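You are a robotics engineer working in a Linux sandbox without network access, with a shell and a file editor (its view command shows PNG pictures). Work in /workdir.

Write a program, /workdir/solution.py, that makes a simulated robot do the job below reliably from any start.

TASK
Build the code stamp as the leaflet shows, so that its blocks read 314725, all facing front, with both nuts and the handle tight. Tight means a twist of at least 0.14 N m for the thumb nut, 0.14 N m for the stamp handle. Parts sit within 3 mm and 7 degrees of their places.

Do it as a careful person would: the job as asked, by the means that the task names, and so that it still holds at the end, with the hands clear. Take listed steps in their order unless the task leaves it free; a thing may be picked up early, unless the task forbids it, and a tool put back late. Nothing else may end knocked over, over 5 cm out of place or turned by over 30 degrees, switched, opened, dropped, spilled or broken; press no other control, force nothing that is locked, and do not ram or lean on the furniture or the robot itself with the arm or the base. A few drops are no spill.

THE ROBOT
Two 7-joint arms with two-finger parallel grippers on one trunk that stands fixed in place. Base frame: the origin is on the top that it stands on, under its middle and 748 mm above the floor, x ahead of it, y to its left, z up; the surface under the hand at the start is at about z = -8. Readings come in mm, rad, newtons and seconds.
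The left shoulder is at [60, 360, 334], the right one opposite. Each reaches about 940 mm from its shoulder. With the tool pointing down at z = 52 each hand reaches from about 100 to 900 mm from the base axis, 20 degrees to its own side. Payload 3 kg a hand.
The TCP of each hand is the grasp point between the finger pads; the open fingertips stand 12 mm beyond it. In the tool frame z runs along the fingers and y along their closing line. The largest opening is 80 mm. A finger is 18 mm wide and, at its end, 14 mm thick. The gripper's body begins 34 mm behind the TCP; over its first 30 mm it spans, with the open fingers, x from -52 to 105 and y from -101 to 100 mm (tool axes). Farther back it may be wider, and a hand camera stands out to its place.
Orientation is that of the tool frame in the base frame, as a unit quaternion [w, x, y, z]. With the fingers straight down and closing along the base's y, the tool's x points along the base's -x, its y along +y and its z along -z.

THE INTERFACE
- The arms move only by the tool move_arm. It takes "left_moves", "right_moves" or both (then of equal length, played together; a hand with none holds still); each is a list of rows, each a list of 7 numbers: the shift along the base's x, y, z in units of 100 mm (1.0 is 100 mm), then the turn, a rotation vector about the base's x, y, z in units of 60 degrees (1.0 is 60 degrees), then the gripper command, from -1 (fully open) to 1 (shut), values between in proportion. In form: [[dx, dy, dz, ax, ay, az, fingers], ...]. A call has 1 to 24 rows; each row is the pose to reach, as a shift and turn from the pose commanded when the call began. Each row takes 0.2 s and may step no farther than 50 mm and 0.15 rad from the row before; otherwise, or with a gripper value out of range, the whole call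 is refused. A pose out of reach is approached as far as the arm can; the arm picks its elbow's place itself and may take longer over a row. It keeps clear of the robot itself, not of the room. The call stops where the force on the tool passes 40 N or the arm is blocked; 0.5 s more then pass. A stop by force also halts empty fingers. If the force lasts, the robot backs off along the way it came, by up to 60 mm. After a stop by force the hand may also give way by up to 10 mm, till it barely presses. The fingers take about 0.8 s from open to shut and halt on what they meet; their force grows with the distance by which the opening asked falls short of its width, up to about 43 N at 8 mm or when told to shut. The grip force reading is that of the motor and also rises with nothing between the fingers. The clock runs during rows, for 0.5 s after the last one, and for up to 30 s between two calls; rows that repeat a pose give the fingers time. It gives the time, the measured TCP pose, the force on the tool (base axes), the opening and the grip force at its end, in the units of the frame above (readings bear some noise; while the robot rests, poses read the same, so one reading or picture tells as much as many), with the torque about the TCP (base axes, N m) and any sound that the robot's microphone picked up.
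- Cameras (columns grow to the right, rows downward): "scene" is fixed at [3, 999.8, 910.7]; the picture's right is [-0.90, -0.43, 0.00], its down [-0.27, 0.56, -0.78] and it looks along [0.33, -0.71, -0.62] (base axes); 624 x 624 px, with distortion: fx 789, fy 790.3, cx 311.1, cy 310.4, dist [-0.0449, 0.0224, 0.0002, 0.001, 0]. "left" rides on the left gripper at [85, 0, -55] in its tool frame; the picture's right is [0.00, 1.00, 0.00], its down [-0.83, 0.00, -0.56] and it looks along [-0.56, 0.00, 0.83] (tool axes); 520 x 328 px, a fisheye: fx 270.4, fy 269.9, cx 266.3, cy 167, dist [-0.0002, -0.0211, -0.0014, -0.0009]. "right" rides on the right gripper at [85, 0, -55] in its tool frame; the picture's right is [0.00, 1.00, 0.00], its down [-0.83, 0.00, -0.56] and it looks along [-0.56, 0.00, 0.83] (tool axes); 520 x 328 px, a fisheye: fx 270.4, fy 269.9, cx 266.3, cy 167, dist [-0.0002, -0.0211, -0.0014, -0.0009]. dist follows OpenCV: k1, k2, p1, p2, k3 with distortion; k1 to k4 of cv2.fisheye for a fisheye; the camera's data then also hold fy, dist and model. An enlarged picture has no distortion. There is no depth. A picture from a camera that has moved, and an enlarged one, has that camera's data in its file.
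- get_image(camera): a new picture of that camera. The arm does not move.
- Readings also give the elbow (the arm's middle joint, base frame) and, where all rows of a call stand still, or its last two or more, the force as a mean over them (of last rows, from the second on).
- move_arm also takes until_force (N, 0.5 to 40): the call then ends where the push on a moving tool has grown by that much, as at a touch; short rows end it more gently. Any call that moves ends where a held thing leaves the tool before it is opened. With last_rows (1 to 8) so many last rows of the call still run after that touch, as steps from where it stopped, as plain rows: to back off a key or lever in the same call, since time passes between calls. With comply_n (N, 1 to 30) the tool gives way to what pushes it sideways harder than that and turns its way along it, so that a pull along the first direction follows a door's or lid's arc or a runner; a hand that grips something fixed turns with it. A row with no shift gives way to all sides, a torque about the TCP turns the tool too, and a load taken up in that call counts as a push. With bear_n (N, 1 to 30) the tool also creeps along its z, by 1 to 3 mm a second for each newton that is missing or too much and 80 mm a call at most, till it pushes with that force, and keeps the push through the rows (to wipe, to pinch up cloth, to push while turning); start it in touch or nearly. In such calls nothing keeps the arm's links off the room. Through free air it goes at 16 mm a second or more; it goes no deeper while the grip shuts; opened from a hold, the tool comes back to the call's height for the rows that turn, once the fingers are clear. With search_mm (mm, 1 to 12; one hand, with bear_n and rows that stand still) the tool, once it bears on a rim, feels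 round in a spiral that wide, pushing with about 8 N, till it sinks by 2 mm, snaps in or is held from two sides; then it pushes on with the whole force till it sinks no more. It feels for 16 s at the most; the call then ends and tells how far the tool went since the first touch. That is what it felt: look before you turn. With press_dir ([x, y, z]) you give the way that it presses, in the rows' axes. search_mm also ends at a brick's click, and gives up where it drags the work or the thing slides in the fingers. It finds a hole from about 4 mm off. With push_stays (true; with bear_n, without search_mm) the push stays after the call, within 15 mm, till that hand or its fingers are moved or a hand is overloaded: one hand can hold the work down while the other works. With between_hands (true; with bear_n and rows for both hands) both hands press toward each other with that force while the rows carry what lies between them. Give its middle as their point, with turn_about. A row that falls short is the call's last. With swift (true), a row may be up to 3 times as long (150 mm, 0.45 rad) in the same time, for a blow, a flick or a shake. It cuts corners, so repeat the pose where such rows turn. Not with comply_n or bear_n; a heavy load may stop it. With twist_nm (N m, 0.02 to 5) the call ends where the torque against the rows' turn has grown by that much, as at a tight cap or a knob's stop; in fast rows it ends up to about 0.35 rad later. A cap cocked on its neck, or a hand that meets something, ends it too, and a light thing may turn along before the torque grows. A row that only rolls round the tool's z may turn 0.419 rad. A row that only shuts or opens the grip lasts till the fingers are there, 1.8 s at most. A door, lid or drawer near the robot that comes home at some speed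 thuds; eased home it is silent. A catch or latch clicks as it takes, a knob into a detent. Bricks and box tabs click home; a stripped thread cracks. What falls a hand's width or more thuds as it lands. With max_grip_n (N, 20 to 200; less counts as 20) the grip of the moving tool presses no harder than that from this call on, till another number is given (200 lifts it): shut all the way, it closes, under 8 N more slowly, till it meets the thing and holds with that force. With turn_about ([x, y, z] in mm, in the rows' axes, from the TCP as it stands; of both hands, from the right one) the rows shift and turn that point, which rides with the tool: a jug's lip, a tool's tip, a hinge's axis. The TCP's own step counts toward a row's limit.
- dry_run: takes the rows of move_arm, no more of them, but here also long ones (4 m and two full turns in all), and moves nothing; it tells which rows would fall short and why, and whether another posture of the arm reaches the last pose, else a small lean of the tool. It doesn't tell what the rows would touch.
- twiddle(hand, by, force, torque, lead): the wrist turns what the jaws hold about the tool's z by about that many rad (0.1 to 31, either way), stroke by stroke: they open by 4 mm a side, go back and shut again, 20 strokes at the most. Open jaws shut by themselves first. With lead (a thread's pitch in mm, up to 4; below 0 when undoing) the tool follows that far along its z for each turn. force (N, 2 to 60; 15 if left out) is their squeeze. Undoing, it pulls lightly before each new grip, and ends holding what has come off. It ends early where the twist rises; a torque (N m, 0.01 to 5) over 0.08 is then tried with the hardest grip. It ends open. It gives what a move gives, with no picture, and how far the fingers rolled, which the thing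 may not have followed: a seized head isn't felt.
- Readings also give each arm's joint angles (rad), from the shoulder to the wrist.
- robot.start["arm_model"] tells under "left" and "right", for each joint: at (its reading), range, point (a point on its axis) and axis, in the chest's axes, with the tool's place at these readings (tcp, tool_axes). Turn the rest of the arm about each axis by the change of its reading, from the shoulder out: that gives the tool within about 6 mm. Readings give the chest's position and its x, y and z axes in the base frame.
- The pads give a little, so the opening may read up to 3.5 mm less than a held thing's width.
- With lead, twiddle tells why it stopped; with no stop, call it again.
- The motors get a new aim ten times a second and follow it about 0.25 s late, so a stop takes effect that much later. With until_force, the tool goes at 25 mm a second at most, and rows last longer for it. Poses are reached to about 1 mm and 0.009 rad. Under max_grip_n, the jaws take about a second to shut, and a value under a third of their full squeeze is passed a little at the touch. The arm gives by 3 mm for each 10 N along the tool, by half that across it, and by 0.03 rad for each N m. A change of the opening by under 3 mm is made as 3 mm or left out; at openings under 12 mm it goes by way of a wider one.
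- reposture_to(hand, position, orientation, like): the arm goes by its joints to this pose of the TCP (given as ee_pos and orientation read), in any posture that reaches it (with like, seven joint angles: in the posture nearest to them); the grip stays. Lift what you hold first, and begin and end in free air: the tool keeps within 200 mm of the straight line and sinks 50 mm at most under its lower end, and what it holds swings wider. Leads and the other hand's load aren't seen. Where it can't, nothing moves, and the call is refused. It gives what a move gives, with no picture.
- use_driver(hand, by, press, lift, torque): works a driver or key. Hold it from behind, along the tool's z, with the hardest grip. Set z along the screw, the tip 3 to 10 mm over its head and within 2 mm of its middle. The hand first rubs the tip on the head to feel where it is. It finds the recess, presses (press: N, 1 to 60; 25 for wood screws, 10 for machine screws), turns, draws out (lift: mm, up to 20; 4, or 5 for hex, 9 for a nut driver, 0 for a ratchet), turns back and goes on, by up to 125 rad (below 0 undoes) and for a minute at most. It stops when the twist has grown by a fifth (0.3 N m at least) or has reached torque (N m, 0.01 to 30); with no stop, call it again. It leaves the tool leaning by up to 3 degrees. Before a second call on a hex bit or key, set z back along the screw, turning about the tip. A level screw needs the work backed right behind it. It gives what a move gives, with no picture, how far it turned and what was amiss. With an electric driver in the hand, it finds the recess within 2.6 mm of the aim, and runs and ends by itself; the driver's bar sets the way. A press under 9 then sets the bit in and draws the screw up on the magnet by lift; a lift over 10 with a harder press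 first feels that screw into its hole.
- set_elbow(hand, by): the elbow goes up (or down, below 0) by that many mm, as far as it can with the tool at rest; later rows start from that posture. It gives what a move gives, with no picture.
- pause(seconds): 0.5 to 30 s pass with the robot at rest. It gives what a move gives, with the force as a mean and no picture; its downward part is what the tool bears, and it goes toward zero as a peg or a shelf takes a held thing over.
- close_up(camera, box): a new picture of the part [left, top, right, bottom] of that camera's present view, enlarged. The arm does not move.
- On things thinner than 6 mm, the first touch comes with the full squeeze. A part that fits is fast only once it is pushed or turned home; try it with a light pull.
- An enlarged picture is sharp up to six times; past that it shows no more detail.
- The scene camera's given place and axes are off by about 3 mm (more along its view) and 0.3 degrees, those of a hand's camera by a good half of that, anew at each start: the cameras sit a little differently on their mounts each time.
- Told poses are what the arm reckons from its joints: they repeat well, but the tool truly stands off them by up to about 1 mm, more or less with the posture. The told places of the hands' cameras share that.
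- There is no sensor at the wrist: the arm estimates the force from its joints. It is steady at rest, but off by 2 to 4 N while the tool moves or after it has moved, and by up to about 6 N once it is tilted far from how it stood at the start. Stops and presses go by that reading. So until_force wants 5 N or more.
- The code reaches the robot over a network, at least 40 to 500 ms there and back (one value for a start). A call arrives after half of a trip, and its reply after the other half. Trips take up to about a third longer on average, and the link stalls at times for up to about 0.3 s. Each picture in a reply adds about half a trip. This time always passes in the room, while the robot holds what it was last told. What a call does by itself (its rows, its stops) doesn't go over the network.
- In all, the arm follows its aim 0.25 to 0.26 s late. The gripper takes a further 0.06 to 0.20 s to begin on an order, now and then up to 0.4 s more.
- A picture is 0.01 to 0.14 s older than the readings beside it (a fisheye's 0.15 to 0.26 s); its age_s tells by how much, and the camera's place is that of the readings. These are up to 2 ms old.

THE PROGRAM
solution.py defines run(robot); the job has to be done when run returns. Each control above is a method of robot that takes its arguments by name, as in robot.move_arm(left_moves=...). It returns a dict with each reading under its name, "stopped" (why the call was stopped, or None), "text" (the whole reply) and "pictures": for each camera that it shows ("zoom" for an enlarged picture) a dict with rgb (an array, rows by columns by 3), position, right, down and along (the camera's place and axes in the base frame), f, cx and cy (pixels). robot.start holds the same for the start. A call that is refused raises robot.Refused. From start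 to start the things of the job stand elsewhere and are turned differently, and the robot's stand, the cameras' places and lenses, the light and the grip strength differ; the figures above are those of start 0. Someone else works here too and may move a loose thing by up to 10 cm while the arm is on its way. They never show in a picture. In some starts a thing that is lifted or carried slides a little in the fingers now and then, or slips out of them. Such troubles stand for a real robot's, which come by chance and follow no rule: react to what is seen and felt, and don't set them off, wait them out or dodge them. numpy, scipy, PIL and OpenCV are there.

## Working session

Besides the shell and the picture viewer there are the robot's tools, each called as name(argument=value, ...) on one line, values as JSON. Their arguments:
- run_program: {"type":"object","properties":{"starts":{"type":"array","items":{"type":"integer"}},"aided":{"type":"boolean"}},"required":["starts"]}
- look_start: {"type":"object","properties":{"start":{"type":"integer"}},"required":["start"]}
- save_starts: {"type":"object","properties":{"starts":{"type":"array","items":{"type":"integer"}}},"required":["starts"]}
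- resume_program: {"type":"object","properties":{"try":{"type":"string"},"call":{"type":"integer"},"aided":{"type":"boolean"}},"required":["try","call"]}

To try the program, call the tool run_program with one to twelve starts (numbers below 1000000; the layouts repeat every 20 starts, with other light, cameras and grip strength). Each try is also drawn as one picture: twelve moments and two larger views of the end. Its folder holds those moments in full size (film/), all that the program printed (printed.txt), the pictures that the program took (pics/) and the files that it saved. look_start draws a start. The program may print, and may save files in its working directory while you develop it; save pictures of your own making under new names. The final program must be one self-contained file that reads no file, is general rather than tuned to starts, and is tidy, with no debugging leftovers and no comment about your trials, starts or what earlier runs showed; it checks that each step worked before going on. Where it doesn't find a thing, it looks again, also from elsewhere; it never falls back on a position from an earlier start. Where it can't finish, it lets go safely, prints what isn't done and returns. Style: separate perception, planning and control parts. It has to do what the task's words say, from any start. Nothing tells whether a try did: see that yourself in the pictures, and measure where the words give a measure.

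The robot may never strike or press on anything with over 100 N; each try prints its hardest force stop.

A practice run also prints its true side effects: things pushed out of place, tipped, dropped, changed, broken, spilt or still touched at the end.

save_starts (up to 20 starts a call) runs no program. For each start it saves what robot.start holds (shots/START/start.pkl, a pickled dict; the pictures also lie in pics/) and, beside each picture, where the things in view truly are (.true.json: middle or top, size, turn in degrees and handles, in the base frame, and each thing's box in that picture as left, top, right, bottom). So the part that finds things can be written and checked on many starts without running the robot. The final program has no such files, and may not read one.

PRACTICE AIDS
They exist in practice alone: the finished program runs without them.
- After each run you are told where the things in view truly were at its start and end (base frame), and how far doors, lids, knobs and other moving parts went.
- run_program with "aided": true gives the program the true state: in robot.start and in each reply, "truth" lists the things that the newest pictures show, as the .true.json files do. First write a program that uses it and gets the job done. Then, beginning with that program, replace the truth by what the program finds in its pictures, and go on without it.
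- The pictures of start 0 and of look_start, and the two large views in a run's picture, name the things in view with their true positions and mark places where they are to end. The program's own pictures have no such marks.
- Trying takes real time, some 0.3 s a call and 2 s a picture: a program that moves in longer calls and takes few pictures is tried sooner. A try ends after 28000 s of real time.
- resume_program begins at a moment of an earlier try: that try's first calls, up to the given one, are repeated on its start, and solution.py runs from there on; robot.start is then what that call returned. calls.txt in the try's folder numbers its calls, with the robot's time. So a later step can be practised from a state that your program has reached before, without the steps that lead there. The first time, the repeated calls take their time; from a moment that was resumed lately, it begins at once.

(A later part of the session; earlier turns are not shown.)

```bash
cd /workdir && cat src/40_planning.py src/50_control.py
```

```text
# ----------------------------------------------------------------------------
# Planning
# ----------------------------------------------------------------------------

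MOST_LEAN = 68.0
ALL_SLANTS = range(-175, 181, 5)

# With the TCP here, either upper arm stands upright and can turn about itself while the hand rests.
HUB = np.array([360.0, 0.0, 200.0])
HUB_JOINTS = [0.87, 0.0, 0.0, 2.48, 0.0, 0.69, -0.69]


def tool_axes(yaw, lean=0.0):
    """Fingers down, camera looking along `yaw`; a positive lean lifts the camera's side."""
    return turn("z", yaw) @ turn("y", lean) @ DOWN


def split_axes(R):
    """A tool orientation as its yaw and its lean (a rotation vector in the yawed axes)."""
    lean = swing(-UP, R[:, 2]) if R[2, 2] > -1 + 1e-10 else np.eye(3)
    yawed = lean.T @ R @ DOWN
    return heading(yawed[:, 0]), yawed.T @ to_rotvec(lean)


def easy_yaw(arm, pose):
    """The yaw that puts the last joint in the middle of its range, at the place of a pose."""
    return heading(pose([0, 0, -WRIST]) - arm.shoulder) + 45 * arm.sense


def sweep(arm, start, end):
    """Waypoints from one pose to another: round the shoulder, and within the wrist's range."""
    ends = []
    for pose, roll in ((start, arm.roll if start.gap_to(arm.aim)[1] < 1 else 0), (end, 0)):
        reach = pose.p - arm.shoulder
        yaw, lean = split_axes(pose.R)
        easy = easy_yaw(arm, pose) + roll
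        ends.append([np.hypot(*reach[:2]), heading(reach), pose.p[2], easy + wrap(yaw - easy), *lean])
    ends = np.array(ends)
    count = 1 + int(max(start.gap_to(end)[0] / 70, start.gap_to(end)[1] / 30, np.ptp(ends[:, 3]) / 30))
    return [Pose(turn("z", yaw) @ from_rotvec(lean) @ DOWN,
                 arm.shoulder + turn("z", azimuth) @ [radius, 0, 0]).at_height(z)
            for radius, azimuth, z, yaw, *lean in np.linspace(*ends, count + 1)[1:]]


def paced(waypoints, step):
    """Rows along the waypoints, at most `step` mm apart, that start and end gently."""
    moves = [a.step_to(b) for a, b in pairwise(waypoints)]
    lengths = [max(np.linalg.norm(m[:3]) / step, np.linalg.norm(m[3:]) / 0.135, 1e-6) for m in moves]
    marks = np.r_[0, np.cumsum(lengths)]
    speeds = np.r_[0.3, 0.7, np.ones(max(0, int(np.ceil(marks[-1] - 2)))), 0.7, 0.3]
    rows = []
    for done in np.cumsum(speeds) / speeds.sum() * marks[-1]:
        k = min(np.searchsorted(marks, done, "right") - 1, len(moves) - 1)
        rows.append(waypoints[k].nudged(moves[k] * (done - marks[k]) / lengths[k]))
    return rows


def arm_points(arm, tool):
    """Points on the wrist and the lower forearm for a pose of the tool, with the elbow up."""
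    flange = wrist = tool([0, 0, -WRIST])
    for _ in range(3):
        span = np.clip(np.linalg.norm(wrist - arm.shoulder), 100, UPPER_ARM + FOREARM - 1)
        along = unit(wrist - arm.shoulder)
        foot = (span ** 2 + UPPER_ARM ** 2 - FOREARM ** 2) / (2 * span)
        elbow = arm.shoulder + foot * along + np.sqrt(UPPER_ARM ** 2 - foot ** 2) * unit(UP - along[2] * along)
        forearm = unit(elbow - wrist)
        axis = unit(np.cross(forearm, tool.R[:, 2]))
        wrist = flange + 88 * np.cross(tool.R[:, 2], axis)
    centres = [wrist + side * axis + up * forearm for side, up in
               ((-10, 0), (30, 0), (75, 0), (65, 60), (45, 120), (10, 180), (0, 240))]
    return (np.array([*centres, (wrist + flange) / 2])[:, None] + 60 * LOWER_BALL).reshape(-1, 3)


class Terrain:
    """A height map of the bench and the parts on it; and columns (place, radius) to keep out of."""

    HALF = 700

    def __init__(self, frame, things, columns):
        self.frame, self.columns, self.grown = frame, columns, {}
        hulls = [frame.local(pose(hull)) for pose, shape in things for hull in shape.hulls]
        self.heights = np.full((2 * self.HALF, 2 * self.HALF), TABLE_Z, np.float32)
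        for hull in sorted(hulls, key=lambda hull: hull[:, 2].max()):
            outline = cv2.convexHull(np.int32(np.round(hull[:, :2]) + self.HALF))
            cv2.fillConvexPoly(self.heights, outline, float(hull[:, 2].max()))

    def room(self, points, margin):
        """How far points are above all that lies within `margin` mm of them."""
        if margin not in self.grown:
            self.grown[margin] = cv2.dilate(self.heights, disc(margin))
        local = self.frame.local(points)
        cells = np.clip(np.round(local[:, :2]).astype(int) + self.HALF, 0, 2 * self.HALF - 1)
        return (local[:, 2] - self.grown[margin][cells[:, 1], cells[:, 0]]).min()

    def slack(self, arm, tool, opening, margin):
        """How far the robot could sink from a pose before it comes too close to something."""
        hand = tool(HAND_POINTS)
        if any(np.linalg.norm((hand - place)[:, :2], axis=1).min() < radius for place, radius in self.columns):
            return -np.inf
        return min(self.room(tool(finger_points(opening)), margin) - 1.0,
                   self.room(hand, margin + 3) - 3.0,
                   self.room(arm_points(arm, tool), 12) - 5.0)

    def admits(self, arm, tool, opening, margin):
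        return self.room(tool(HAND_POINTS[::7]), margin + 3) > 3 and self.slack(arm, tool, opening, margin) > 0


def clear_of(frame, tool, load=()):
    """The pose, raised if need be so that hand and load pass over anything loose on the board."""
    lowest = frame.local(tool(np.vstack([HAND_POINTS, finger_points(80), *load])))[:, 2].min()
    return tool.raised(max(0.0, CLEAR_Z - lowest))


def routes(arm, terrain, start, end, load=()):
    """Lists of waypoints up from one pose, over the bench and down to another.

    The first goes directly; the second turns the hand over the frame, where there is most room.
    """
    def over_frame(pose):
        swung = heading(terrain.frame.p - arm.shoulder) - heading(pose.p - arm.shoulder)
        return Pose(turn("z", swung) @ pose.R, terrain.frame.p).at_height(pose.p[2])

    def lift(pose):
        slacks = [terrain.slack(arm, pose, 80, 12), terrain.room(pose(finger_points(20)), 12)]
        return 8 - min(slacks + [terrain.room(pose(points), 15) for points in load])

    first, last = (clear_of(terrain.frame, pose, load) for pose in (start, end))
    steep = []
    for stops in ([first, last], [first, over_frame(first), over_frame(last), last]):
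        path = [first, *(clear_of(terrain.frame, pose, load) for a, b in pairwise(stops) for pose in sweep(arm, a, b))]
        legs = [max(0.0, *(lift(a.nudged(a.step_to(b) * k / 3)) for k in (1, 2, 3))) for a, b in pairwise(path)]
        if max(legs) < 150:
            steep.append([*map(Pose.raised, path, np.maximum([0, *legs], [*legs, 0])), end])
        if max(legs) < 50:
            yield steep.pop()
    yield from steep


def hardship(arm, tool):
    """How near a pose brings the wrist to the ends of the arm's reach or to the other arm's base."""
    flange = tool([0, 0, -WRIST])[:2]
    outward = flange - arm.shoulder[:2]
    reach = np.linalg.norm(outward)
    room = min(np.linalg.norm(flange - back * outward / reach - arm.shoulder[:2] * [1, -1]) for back in (0, 88))
    excess = np.maximum([reach - 750, 345 - reach, 250 - room], 0) / [35, 20, 35]
    return np.inf if excess.max() > 2.3 else excess @ excess


def strain(arm, tool):
    """How awkward a pose is for an arm; infinite where it can't be taken."""
    roll = abs(wrap(split_axes(tool.R)[0] - easy_yaw(arm, tool)))
    lean = angle_between(tool.R[:, 2], -UP)
    return np.inf if roll > 158 or lean > MOST_LEAN else (roll / 110) ** 2 + (lean / 50) ** 2 + hardship(arm, tool)


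def viewpoints(arm, terrain, target, stances, skew):
    """Poses of the tool for a look at a target, the easiest first, all turned by `skew` degrees.

    A stance is the camera's distance, its slant from the vertical and the tool's lean.
    """
    poses = []
    for (distance, slant, lean), aside in product(stances, (0, 50, 25, -25, 75, 100, -50, 130, -80, 155, 180)):
        yaw = heading(target - arm.shoulder) + arm.sense * aside + skew
        R = tool_axes(yaw, lean)
        eye = target + turn("z", yaw) @ turn("y", -slant) @ (UP * distance)
        pose = clear_of(terrain.frame, Pose(R, eye - R @ arm.mount.p))
        if hardship(arm, pose) < np.inf and terrain.admits(arm, pose, 80, 6):
            poses.append(pose)
    return sorted(poses, key=lambda pose: round(hardship(arm, pose)))


def peering(arm, tool, point):
    """The pose shifted level, so that the camera sees a point past the fingers and their load."""
    offset, sight = point - tool(arm.mount.p), tool.R @ [-0.32, 0, 1]
    return tool.shifted(offset - sight * offset[2] / sight[2])


def way_out(tool):
    """The steepest direction in which the fingers can leave a part without touching it."""
    return unit(UP - tool.R[2, 1] * tool.R[:, 1])


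@dataclass(eq=False)
class Grip:
    """A way to hold a part: the tool's pose in the part's frame. Taken askew, it is wider by `play`."""

    tool: Pose
    width: float
    cost: float
    play: float = 0.0

    @property
    def opening(self):
        return self.width + self.play + 12

    @property
    def slanted(self):
        return self.tool.tilt < 175


@dataclass
class Transfer:
    """A part is taken by a grip and put in a pose: its place in the stamp, or one on the board."""

    grip: Grip
    target: Pose
    final: bool
    cost: float


def square_grips(part, slants):
    """Grips with the pads flat on the part; a fallen part may also be taken a little above its middle."""
    lifts = (0, 3.5) if part.pose.tilt > 45 else (0,)
    for (angle, width), slant in product(part.kind.sides, slants):
        R = tool_axes(angle - 90, slant)
        slope = part.pose.R[2] @ R[:, 1]
        for (rank, (height, depth)), lift in product(enumerate(part.kind.holds), lifts):
            cost = rank + lift / 2 + (width < part.kind.sides[0][1]) + (slope / 0.1) ** 2
            yield Grip(Pose(R, UP * height + lift * part.pose.R[2] - depth * R[:, 2]), width, cost)


def rough_grips(part):
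    """Grips that do to get a part out of a tight corner: up to 30 degrees askew, or the plate by its stud."""
    if part.kind is PLATES:
        yield from (Grip(Pose(tool_axes(yaw), UP * (FINGER_TIP + 1.5)), 8, 3, 1) for yaw in ALL_ROUND)
        return
    spot = UP * part.kind.holds[0][0]
    normals = np.array([turn("z", angle)[:, 0] for angle, _ in part.kind.sides])
    for yaw, lean, roll in product(ALL_ROUND, range(-45, 46, 15), (0, -12, 12, -24, 24)):
        R = part.pose.R.T @ tool_axes(yaw, lean) @ turn("x", roll)
        side = np.argmax(normals @ R[:, 1])
        skew, width = angle_between(normals[side], R[:, 1]), part.kind.sides[side][1]
        if skew < 31:
            for rank, depth in enumerate((7, 11, 14)):
                yield Grip(Pose(R, spot - depth * R[:, 2]), width, 3 + 2 * rank + (skew / 10) ** 2, 1 + skew // 4)


def free_grips(arm, terrain, part, grips, margin):
    """Those of the grips that the hand has room for on a part as it lies, the best first."""
    rated = [replace(grip, cost=grip.cost + strain(arm, part.pose @ grip.tool))
             for grip in grips if grip.cost < 40 and part.pose.R[2] @ grip.tool.R[:, 2] < 0]
    for grip in sorted(rated, key=lambda grip: grip.cost):
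        tool = part.pose @ grip.tool
        if (grip.cost < 40 and terrain.admits(arm, tool, grip.opening, margin)
                and terrain.room(tool(finger_points(grip.width)), 1) > 0):
            yield grip


def final_transfers(arm, terrain, part, margin):
    """Ways to take a part straight to its place."""
    targets = [terrain.frame @ part.place @ Pose(turn("z", spin)) for spin in SPINS[part.kind]]
    grips = [grip for grip in square_grips(part, (0, 15, -15, 25, -25))
             if grip.width == part.kind.sides[0][1] and part.pose.tilt < 25]
    for grip in islice(free_grips(arm, terrain, part, grips, margin), 80):
        costs = [strain(arm, target @ grip.tool) + grip.slanted / 2 for target in targets]
        for k in np.argsort(costs)[:3]:
            if costs[k] < np.inf and all(terrain.admits(arm, targets[k] @ grip.tool, gap, 1)
                                         for gap in (grip.width, grip.opening)):
                yield Transfer(grip, targets[k], True, grip.cost + costs[k])


def stage(up):
    """By the direction in a part that points up: 0 if it stands, 1 if it is on its side, 2 if on its head."""
    return round(angle_between(up, UP) / 90)


def on_floor(shape, R):
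    """The pose in which a shape so turned touches the level z = 0 with its middle over the origin."""
    return Pose(R, UP * resting_height(shape, R) - R @ shape.middle)


def floor_gap(pose, grip):
    """How far a part has to be raised from a pose for the hand on it to clear the level z = 0."""
    tool = pose @ grip.tool
    return max(0, 1.5 - tool(finger_points(grip.opening))[:, 2].min(), 3.5 - tool(HAND_POINTS)[:, 2].min())


def landings(kind, grip, wanted):
    """Poses over the level z = 0 from which a held part settles at the stage wanted; with costs, the best first."""
    held, found = DOWN @ grip.tool.R.T, []
    for up, topple in kind.faces:
        tip = to_rotvec(swing(held @ up, UP))
        for ease in {0, topple / 2, topple}:
            if stage(up) == wanted and 0 <= np.degrees(np.linalg.norm(tip)) - ease < MOST_LEAN:
                pose = on_floor(kind.shape, from_rotvec(tip - unit(tip) * np.radians(ease)) @ held)
                drop, lean = floor_gap(pose, grip), 180 - (pose @ grip.tool).tilt
                if drop <= max(topple / 7, grip.play):
                    found.append((pose.raised(drop), ease / 20 + drop / 2 + (lean / 70) ** 2))
    return sorted(found, key=lambda landing: landing[1])


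@lru_cache(maxsize=1)
def clearings(terrain, kind):
    """Spots on the bare board with room for a part and the fingers round it, the handiest first."""
    half = max(45, kind.shape.radius + 15)
    patch = Box([-half, -45, 0], [half, 45, 0]).surface(5.0)
    spots = [np.array([x, y, BOARD_Z]) for x, y in product(range(-330, 331, 30), (-80, -40, 0, 40, 75, 95, 115))
             if abs(x) + half < BOARD.high[0]]
    spots.sort(key=lambda spot: np.linalg.norm((terrain.frame(spot) - HUB)[:2]) + 5 * max(0, spot[1] - 75))
    return [terrain.frame(spot) for spot in spots if terrain.room(terrain.frame(patch + spot), 1) > -1]


def placings(terrain, kind, pose):
    """A pose over the level z = 0, carried to each clearing and turned all round; with costs, the best first."""
    found = []
    for yaw in ALL_ROUND:
        turned = Pose(turn("z", yaw)) @ pose
        askew = 0 if kind.pitch else min(abs(wrap(turned.yaw + spin - terrain.frame.yaw)) for spin in SPINS[kind])
        if kind is not PLATES or askew < 12:
            found += [(turned.shifted(spot), rank / 10 + askew / 90) for rank, spot in enumerate(clearings(terrain, kind))]
    return sorted(found, key=lambda placing: placing[1])


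def set_downs(arm, terrain, grip, targets):
    """Ways to let a held part go in those of the targets (pose, cost) that the hand has room for."""
    for target, cost in targets:
        tool = target @ grip.tool
        if terrain.admits(arm, tool, grip.opening, 6) and strain(arm, tool) < np.inf:
            yield Transfer(grip, target, False, grip.cost + cost + strain(arm, tool))


def set_downs_at(arm, terrain, kind, grip, wanted):
    """Ways to let a held part go in a clearing, at the stage wanted."""
    for pose, cost in landings(kind, grip, wanted)[:2]:
        targets = ((target, cost + extra) for target, extra in placings(terrain, kind, pose))
        yield from islice(set_downs(arm, terrain, grip, targets), 24)


def raising_grips(part, grips):
    """Those of the grips by which a part can be put a stage nearer upright, the best first; and that stage."""
    wanted = max(0, stage(part.pose.R[2]) - 1)
    rated = [(grip.cost + found[0][1], grip) for grip in grips if (found := landings(part.kind, grip, wanted))]
    return [grip for _, grip in sorted(rated, key=lambda entry: entry[0])][:24], wanted


def raisings(arm, terrain, part, margin):
    """Ways to move a part to a clearing and stand it there, or at least turn it from its head on its side."""
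    grips, wanted = raising_grips(part, free_grips(arm, terrain, part, square_grips(part, ALL_SLANTS), margin))
    return islice((transfer for grip in grips for transfer in set_downs_at(arm, terrain, part.kind, grip, wanted)), 200)


def shifts(arm, terrain, part, margin):
    """Ways to move a part as it lies to a clearing where the hand has room to go on with it."""
    kind, R = part.kind, part.pose.R
    flat = replace(part, pose=on_floor(kind.shape, swing(R @ max((up for up, _ in kind.faces), key=R[2].dot), UP) @ R))
    onward, wanted = raising_grips(flat, [grip for grip in square_grips(flat, ALL_SLANTS)
                                          if grip.cost < 8 and floor_gap(flat.pose, grip) == 0])
    onward = list(islice((grip for grip in onward if any(set_downs_at(arm, terrain, kind, grip, wanted))), 8))
    targets = ((target, cost + next_step.cost) for target, cost in placings(terrain, kind, flat.pose)
               for next_step in islice((step for grip in onward for step in set_downs(arm, terrain, grip, [(target, 0)])), 1))
    targets = list(islice(targets, 48))
    grips = free_grips(arm, terrain, part, [*square_grips(part, ALL_SLANTS), *rough_grips(part)], margin)
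    for grip in islice(grips, 24):
        drop = floor_gap(flat.pose, grip)
        if drop < 4:
            yield from set_downs(arm, terrain, grip, [(target.raised(drop), cost + drop) for target, cost in targets])


# Ways to move a part with the room (mm) that they leave round the fingers, in order of preference.
TACTICS = [(final_transfers, 6), (final_transfers, 3), (raisings, 4), (shifts, 4),
           (final_transfers, 1), (raisings, 1), (shifts, 1)]


# ----------------------------------------------------------------------------
# Control
# ----------------------------------------------------------------------------

class Setback(Exception):
    """A step didn't work out; it may be tried again."""


class Defeat(Exception):
    """The job can't be finished."""


class Link:
    """The robot and its newest readings."""

    def __init__(self, robot):
        self.robot, self.reading = robot, robot.start

    def call(self, control, **arguments):
        try:
            reply = getattr(self.robot, control)(**arguments)
        except self.robot.Refused as refusal:
            raise Setback(f"{control} was refused: {refusal}") from refusal
        if "left_ee_pos" in reply:
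            self.reading = reply
        return reply


class Arm:
    """One arm with its gripper and camera. Keeps track of the pose last commanded."""

    def __init__(self, link, side):
        self.link, self.side = link, side
        self.sense = -1 if side == "left" else 1
        start = link.robot.start
        self.model = start["arm_model"][side]
        self.shoulder = np.array(start["chest position"]) + self.model["point"][0]
        self.rest = Pose(tool_axes(0), [400, -390 * self.sense, 620])
        self.hub = Pose(tool_axes(90 * self.sense), HUB)
        self.offset = np.zeros(3)   # where this arm finds things, against where the other does
        self.lens = start["pictures"][side]
        self.mount = self.pose.inverse() @ camera_pose(self.lens)
        self.correction, self.white = Pose(), np.ones(3)
        self.aim, self.aim_checks = self.pose, 3
        self.opening = 80.0

    def read(self, name):
        return np.array(self.link.reading[f"{self.side}_{name}"], float)

    @property
    def pose(self):
        w, x, y, z = self.read("orientation")
        return Pose(Rotation.from_quat([x, y, z, w]).as_matrix(), self.read("ee_pos"))

    @property
    def gap(self):
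        return float(self.read("finger_gap"))

    @property
    def force(self):
        return self.read("ft_force")

    @property
    def roll(self):
        """How far (degrees of yaw) the last joint is from the middle of its range."""
        return -self.sense * np.degrees(self.read("joint angles")[6] - np.mean(self.model["range"][6]))

    @property
    def twist(self):
        """How far (degrees) the upper arm is turned about itself."""
        return abs(np.degrees(self.read("joint angles")[2]))

    def rows(self, poses):
        steps = [self.aim.step_to(pose) / np.repeat([100, np.pi / 3], 3) for pose in poses]
        return {f"{self.side}_moves": [[*map(float, step), 1 - self.opening / 40] for step in steps]}

    def lose_aim(self):
        self.aim, self.aim_checks = self.pose, 0

    def follow(self, poses, **options):
        """Goes through the poses, one row each; gives the reason for a stop, or None."""
        for first in range(0, len(poses), 20):
            batch = poses[first:first + 20]
            stopped = self.link.call("move_arm", **self.rows(batch), **options)["stopped"]
            distance, angle = batch[-1].gap_to(self.pose)
            if stopped or "bear_n" in options or distance > 8 or angle > 3:
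                self.lose_aim()
                return stopped or (None if "bear_n" in options else "fell short")
            self.aim = batch[-1]
            if not options:
                self.aim_checks += 1
                self.aim = self.aim.nudged(self.aim.step_to(self.pose) / min(self.aim_checks, 6))
        return None

    def move(self, *waypoints, step=40.0):
        """Moves through free air."""
        stopped = self.follow(paced([self.aim, *waypoints], step))
        if stopped:
            raise Setback(f"the {self.side} arm was stopped: {stopped}")

    def feel(self, target, force, step):
        """Creeps towards a pose until something is touched; gives how far short it stopped."""
        move = self.aim.step_to(target)
        count = 1 + int(np.linalg.norm(move[:3]) / step)
        self.follow([self.aim.nudged(move * (k + 1) / count) for k in range(count)], until_force=force)
        return self.pose.gap_to(target)[0]

    def reaches(self, waypoints):
        thinned = waypoints[::-1 - len(waypoints) // 24][::-1]
        return "fall short" not in self.link.call("dry_run", **self.rows(thinned))["text"]

    def raise_elbow(self):
        """Brings the elbow back over the line from shoulder to wrist, from which it drifts at work."""
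        self.link.call("set_elbow", hand=self.side, by=200.0)
        self.lose_aim()

    def untwist(self):
        """Takes up the plain posture at the hub, from a pose in free air near it."""
        self.raise_elbow()
        x, y, z, w = Rotation.from_matrix(self.hub.R).as_quat().tolist()
        self.link.call("reposture_to", hand=self.side, position=HUB.tolist(), orientation=[w, x, y, z], like=HUB_JOINTS)
        self.lose_aim()

    def set_opening(self, opening):
        self.opening = float(np.clip(opening, 0, 80))
        self.link.call("move_arm", **self.rows([self.aim]))

    def twiddle(self, turns, pitch, **options):
        """Screws what is between the fingers; gives the turns made and the reason for a stop."""
        reply = self.link.call("twiddle", hand=self.side, by=float(2 * np.pi * turns), lead=pitch, **options)
        self.lose_aim()
        self.opening = self.gap
        return reply["fingers rolled"] / (2 * np.pi), reply["stopped"]

    def turn_against(self, torque):
        """Turns the hand slowly clockwise, up to a torque."""
        self.follow([self.aim @ Pose(turn("z", degrees)) for degrees in range(3, 55, 3)], twist_nm=torque)

    def proof_torque(self, opening):
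        """Shuts the hand, winds it up a little and opens it; gives the torque that was let off.

        The wrist's estimate drifts as the arm moves but is steady at rest, so this difference is true.
        """
        self.set_opening(0)
        self.follow([self.aim @ Pose(turn("z", 1.7))])
        wound = self.read("ft_torque")
        self.set_opening(opening)
        return (self.read("ft_torque") - wound) @ self.aim.R[:, 2]

    def holds(self, grip):
        return self.opening == 0 and grip.width - 4 - grip.play < self.gap < grip.width + 3 + grip.play

    def look(self, points):
        """An enlarged picture of the given points, taken at rest."""
        self.link.call("pause", seconds=0.5)
        local = (self.pose @ self.mount).local(points)
        radial = np.linalg.norm(local[:, :2], axis=1, keepdims=True)
        pixels = self.lens["f"] * np.arctan2(radial, local[:, 2:]) * local[:, :2] / np.maximum(radial, 1e-6)
        pixels += [self.lens["cx"], self.lens["cy"]]
        size = np.array(self.lens["rgb"].shape[1::-1])
        low = np.clip(pixels.min(0), 0, size - 80)
        high = np.clip(pixels.max(0), low + 30, size)
        data = self.link.call("close_up", camera=self.side, box=[*map(int, low), *map(int, high)])
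        data = data["pictures"]["zoom"]
        return Picture(data, camera_pose(data) @ self.correction, self.pose, self.gap, self.white)
```

```bash
cd /workdir && sed -n 1,300p src/60_job.py
```

```text
# ----------------------------------------------------------------------------
# The job
# ----------------------------------------------------------------------------

ATTEMPTS = 16
SEATED = 2.0    # the most that a part in its place may seem to stand too high

# Torques (N m). Those to turn up to lie well over the 0.14 asked for, as they are only roughly felt.
SEATING_TORQUE, FINAL_TORQUE, PROOF_TORQUE = 0.26, 0.42, 0.16

# The plate overhangs the blocks, so one nut screwed home alone levers it off the other post.
# Screwed parts are first run down to this height over their seats, and tightened afterwards.
SLACK = 0.8

# Camera stances (distance, slant, lean) for pictures of the board, of one part and of the stamp.
WIDE = [(330, 30, 0), (330, 15, 15), (330, 42, -12), (400, 42, -12)]
CLOSE = [(150, 28, 0), (175, 40, -8), (210, 48, -15), (190, 10, 20)]
OVERHEAD = [(210, 25, 0), (240, 15, 10)]

# The middles of the stretches of board that one wide picture covers, in the frame's axes.
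TILES = [(x, y) for y in (0, 120, -110) for x in (0, -240, 240)]


def surround(shape, pose, margin=12.0):
    """Points that enclose a shape with some room to spare."""
    return pose(shape.middle + (shape.corners - shape.middle) * (1 + margin / shape.radius))


def tile_at(x, y):
    return Box([x - 150, y - 125, TABLE_Z], [x + 150, y + 125, 40])


class Cell:
    """The robot at the bench: moves one arm at a time over it and keeps the bench's map true."""

    def __init__(self, robot):
        link = Link(robot)
        self.arms = [Arm(link, "left"), Arm(link, "right")]
        self.arm, self.bench = self.arms[1], None
        self.load = None        # the part in the fingers and the grip on it
        self.last_seen = None   # where the part being fitted was last
        self.shunned = None     # an arm that couldn't get at it
        self.frame_in_doubt = False
        self.rng = np.random.default_rng(0)     # so that a second attempt differs from the first

    def terrain(self, but=()):
        frame = self.bench.frame
        columns = [(arm.shoulder, 100) for arm in self.arms] + [(np.zeros(3), 75)]
        return Terrain(frame, [(frame, BENCH), *self.bench.things(but)], columns)

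    def load_points(self):
        return [self.load[1].tool.local(self.load[0].shape.corners)] if self.load else []

    def way(self, pose, terrain, after=()):
        """Waypoints to a pose, following on those given, that the arm can take; or None."""
        arm = self.arm
        paths = routes(arm, terrain, after[-1] if after else arm.aim, pose, self.load_points())
        return next((path for path in paths if arm.reaches([*after, *path])), None)

    def go(self, pose):
        """Moves to a pose: over the bench once that is known, and straight and high up before."""
        arm = self.arm
        path = self.way(pose, self.terrain()) if self.bench else [arm.aim.at_height(max(arm.aim.p[2], 320)), pose]
        if path is None:
            raise Setback("there is no clear way for the arm")
        arm.move(*path, step=25.0 if self.load else 40.0)

    def untangle(self, tolerated=45):
        """Near its base an arm twists up and runs out of joint travel; this undoes that."""
        arm = self.arm
        if arm.twist >= tolerated:
            try:
                self.go(arm.hub)
            except Setback:
                arm.follow(paced([arm.aim, arm.aim.at_height(HUB[2] + 50)], 40))
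            arm.untwist()

    def use(self, arm):
        """Parks the arm at work and takes the other."""
        if arm is not self.arm:
            self.untangle()
            self.go(self.arm.rest)
            self.arm.raise_elbow()
            if self.bench:
                self.bench.move_frame(self.bench.frame.shifted(arm.offset - self.arm.offset))
            self.arm = arm
            self.untangle(tolerated=0)

    def find_frame(self):
        """The frame's rough pose, from above the space in front of the robot."""
        arm = self.arm
        arm.set_opening(80)
        for x, y in ((300, 0), (300, 120), (300, -120), (400, 0), (220, 0)):
            centre, above = np.array([x, y, 25.0]), Pose(tool_axes(0), [max(x - 50, 250), y, 320])
            self.go(above)
            frame = find_frame(arm.look(centre + [[-130, -230, 0], [-130, 230, 0], [160, 0, 0]]), centre)
            if frame is not None:
                return frame
        raise Setback("the stamp frame wasn't found")

    def refind_frame(self):
        """Measures the frame afresh, as the board that it sits on may have been shifted."""
        bench, old = self.bench, self.bench.frame
        self.arm.set_opening(80)
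        pictures = [self.view(old.p, surround(FRAME, old, 40), OVERHEAD)]
        pictures.append(self.view(old.p, surround(FRAME, old, 40), OVERHEAD, pictures))
        frame, quality = measure_stamp(pictures, old, bench.fitted)
        if quality > PLAUSIBLE:
            bench.move_frame(frame)
        self.frame_in_doubt = False

    def calibrate(self):
        """Finds how the camera sits on the hand: from four sides of the frame, and by a touch."""
        arm, frame = self.arm, self.bench.frame
        arm.correction, pictures = Pose(), []
        arm.set_opening(80)
        self.untangle()
        for yaw in (0, 60, 120, 180):
            self.go(Pose(tool_axes(frame.yaw + 90 + arm.sense * yaw), frame([0, 0, 85])))
            pictures.append(arm.look(np.vstack([frame(FRAME.corners), arm.pose([[0, 55, -12], [0, -55, -12]])])))
        frame, support, mount = fit(FRAME, frame, pictures, stiffness(3, (0.15, 0.15, 1)), 6, calibrate=True)
        if support < PLAUSIBLE:
            raise Setback("the stamp frame isn't seen clearly")
        arm.white = board_white(pictures[0], frame)

        arm.set_opening(0)
        top = Pose(tool_axes(frame.yaw + 90 + arm.sense * 90), frame([0, 0, FINGER_TIP]))
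        self.go(top.raised(10))
        if arm.feel(top.raised(-6), force=7, step=0.8) < 1:
            raise Setback("the stamp frame wasn't felt")
        error = arm.pose.p[2] - top.p[2]
        arm.move(top.raised(80))
        arm.set_opening(80)
        arm.correction = mount @ Pose(p=(arm.mount @ mount).R.T @ [0, 0, -error])
        self.bench.move_frame(frame.raised(error))

    def view(self, target, points, stances, unlike=()):
        """A picture of the points round a target, from another side than the pictures `unlike`."""
        arm, terrain = self.arm, self.terrain()
        others = [(pose, shape) for pose, shape in self.bench.things() if shape.distance(pose.local(target)) > 3]

        def hidden(pose):
            sight = unit(pose(arm.mount.p) - target)
            return any(shape.blocks(place.local([target]), sight[None] @ place.R)[0] for place, shape in others)

        def fresh(pose):
            return all(angle_between(pose(arm.mount.p) - target, seen.camera.p - target) > 17 for seen in unlike)

        self.untangle()
        poses = viewpoints(arm, terrain, target, stances, self.rng.uniform(-10, 10))
        for pose in islice(filter(fresh, sorted(poses, key=hidden)), 24):
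            if path := self.way(pose, terrain):
                arm.move(*path)
                return arm.look(points)
        self.shunned = arm
        raise Setback(f"the {arm.side} camera can't get a view")

    def survey(self, x, y, unlike=()):
        """Looks for parts on a stretch of the board; gives the picture."""
        frame, tile = self.bench.frame, tile_at(x, y)
        self.arm.set_opening(80)
        picture = self.view(frame([x, y, BOARD_Z]), frame(tile.hulls[0]), WIDE, unlike)
        self.bench.survey(picture, tile)
        return picture

    def inspect(self, part, sighting):
        """Measures a part that has been sighted; gives whether it is really there."""
        bench, near = self.bench, sighting(part.shape.middle)
        self.use(self.arm_for(near, part))
        bench.presume(part, sighting)
        points = np.vstack([surround(part.shape, part.pose, 22), near + 34 * LOWER_BALL, near + 28 * UP])
        stances = [(distance + 40 * (part.kind is PLATES), *angles) for distance, *angles in CLOSE]
        pictures = [self.view(near, points, stances)]
        pictures.append(self.view(near, points, stances, pictures))
        pose, quality = measure(part, pictures, part.pose, bench.level_at(near), bench.things(but=[part]))
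        if part.digit and pose.tilt < 30:
            digit, forward, score = max((read_block(picture, pose) for picture in pictures), key=lambda read: read[2])
            quality *= digit == part.digit and score > LEGIBLE
            pose = pose @ Pose(turn("z", 0 if forward else 180))
        if quality < PLAUSIBLE:
            bench.forget(part)
            return False
        bench.pin(part, pose)
        self.last_seen = part.middle
        return True

    def arm_for(self, place, part):
        """The arm that best gets at a place; if it can be, one that also reaches the part's goal."""
        def leeway(arm, point):
            reach = np.linalg.norm((point - arm.shoulder)[:2])
            return min(reach - 310, 920 - reach)

        arms = [arm for arm in self.arms if arm is not self.shunned]
        arms = [arm for arm in arms if min(leeway(arm, place), leeway(arm, self.bench.goal(part).p)) > 0] or arms
        if self.arm in arms and leeway(self.arm, place) > 60:
            return self.arm
        return max(arms, key=lambda arm: leeway(arm, place))

    def find(self, part):
        """Finds and measures a part: outwards from where it was last seen, then from other sides."""
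        bench = self.bench
        near = np.clip(bench.frame.local(self.last_seen)[:2], [-300, -100], [300, 120])
        seen = {tile: [] for tile in sorted([tuple(near), *TILES], key=lambda tile: np.linalg.norm(tile - near))}
        for tile in list(seen) * 2:
            self.use(self.arm_for(bench.frame([*tile, 0]), part))
            seen[tile].append(self.survey(*tile, seen[tile]))
            while sightings := bench.candidates(part, tile_at(*tile)):
                if self.inspect(part, sightings[0]):
                    return
        raise Defeat(f"the {part.name} wasn't found")


class Assembly(Cell):
    """Puts the stamp together, part by part."""

    def __init__(self, robot):
        super().__init__(robot)
        self.tight = set()

    def prepare(self):
        """Finds the frame, calibrates both cameras on it and takes stock of the parts."""
        left, right = self.arms
        self.use(left)
        self.bench = Bench(self.find_frame())
        self.calibrate()
        self.survey(240, 0)
        by_left = self.bench.frame.p
        self.use(right)
        self.calibrate()
        right.offset = self.bench.frame.p - by_left
        self.bench.match_hues(self.survey(-240, 0))
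        self.survey(0, 0)
        return True

    def first_reachable(self, transfers, part):
        """The cheapest transfer, give or take a little, that the arm can carry out."""
        arm, terrain = self.arm, self.terrain(but=[part])
        transfers = sorted(transfers, key=lambda transfer: transfer.cost + self.rng.uniform(0, 0.3))
        picks, places = {}, 0
        for transfer in transfers:
            pick = arm.aim if self.load else part.pose @ transfer.grip.tool
            attitude = pick.R.tobytes()
            if attitude not in picks and len(picks) < 12:
                picks[attitude] = self.way(pick, terrain)
            if picks.get(attitude) and places < 12:
                places += 1
                if self.way(transfer.target @ transfer.grip.tool, terrain, picks[attitude]):
                    return transfer
        return None

    def plan(self, part):
        """Straight to the part's place if there is a way, else to a clearing first."""
        self.untangle()
        arm, terrain = self.arm, self.terrain(but=[part])
        for tactic, margin in TACTICS:
            if transfer := self.first_reachable(tactic(arm, terrain, part, margin), part):
                self.shunned = None
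                return transfer
        self.shunned = arm
        raise Setback(f"the {arm.side} hand finds no way to move it")

    def reach_round(self, part, grip):
        """Brings the open fingers round a part, after a last look at it."""
        arm, bench = self.arm, self.bench
        arm.set_opening(grip.opening)
        for tolerance in (1.2, 1.8, 2.5):
            tool = part.pose @ grip.tool
            self.go(clear_of(bench.frame, tool.shifted(30 * way_out(tool))))
            picture = arm.look(surround(part.shape, part.pose))
            pose, quality = remeasure(part, picture, part.pose, bench.things(but=[part]))
            if quality < PLAUSIBLE or part.pose.gap_to(pose)[1] > 6:
                raise Setback("it isn't where it was")
            shift = pose.p - part.pose.p
            steady = np.linalg.norm(shift) < tolerance
            bench.pin(part, part.pose.shifted(shift / 2 if steady else shift))
            if steady:
                break
        else:
            raise Setback("its place can't be made out")
        tool = part.pose @ grip.tool
        arm.follow(paced([arm.aim, tool.shifted(30 * way_out(tool)), tool], 8), until_force=8)
        if arm.pose.gap_to(tool)[0] > 2.5:
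            raise Setback("the fingers met something on the way down")

    def pick(self, part, grip):
        arm = self.arm
        self.reach_round(part, grip)
        self.load = part, replace(grip, tool=part.pose.inverse() @ arm.pose)
        arm.set_opening(0)
        self.bench.forget(part)
        self.check_hold()
        arm.move(arm.aim.raised(12), step=3)

    def check_hold(self):
        if not self.arm.holds(self.load[1]):
            raise Setback("it isn't between the fingers")

    def measure_load(self):
```

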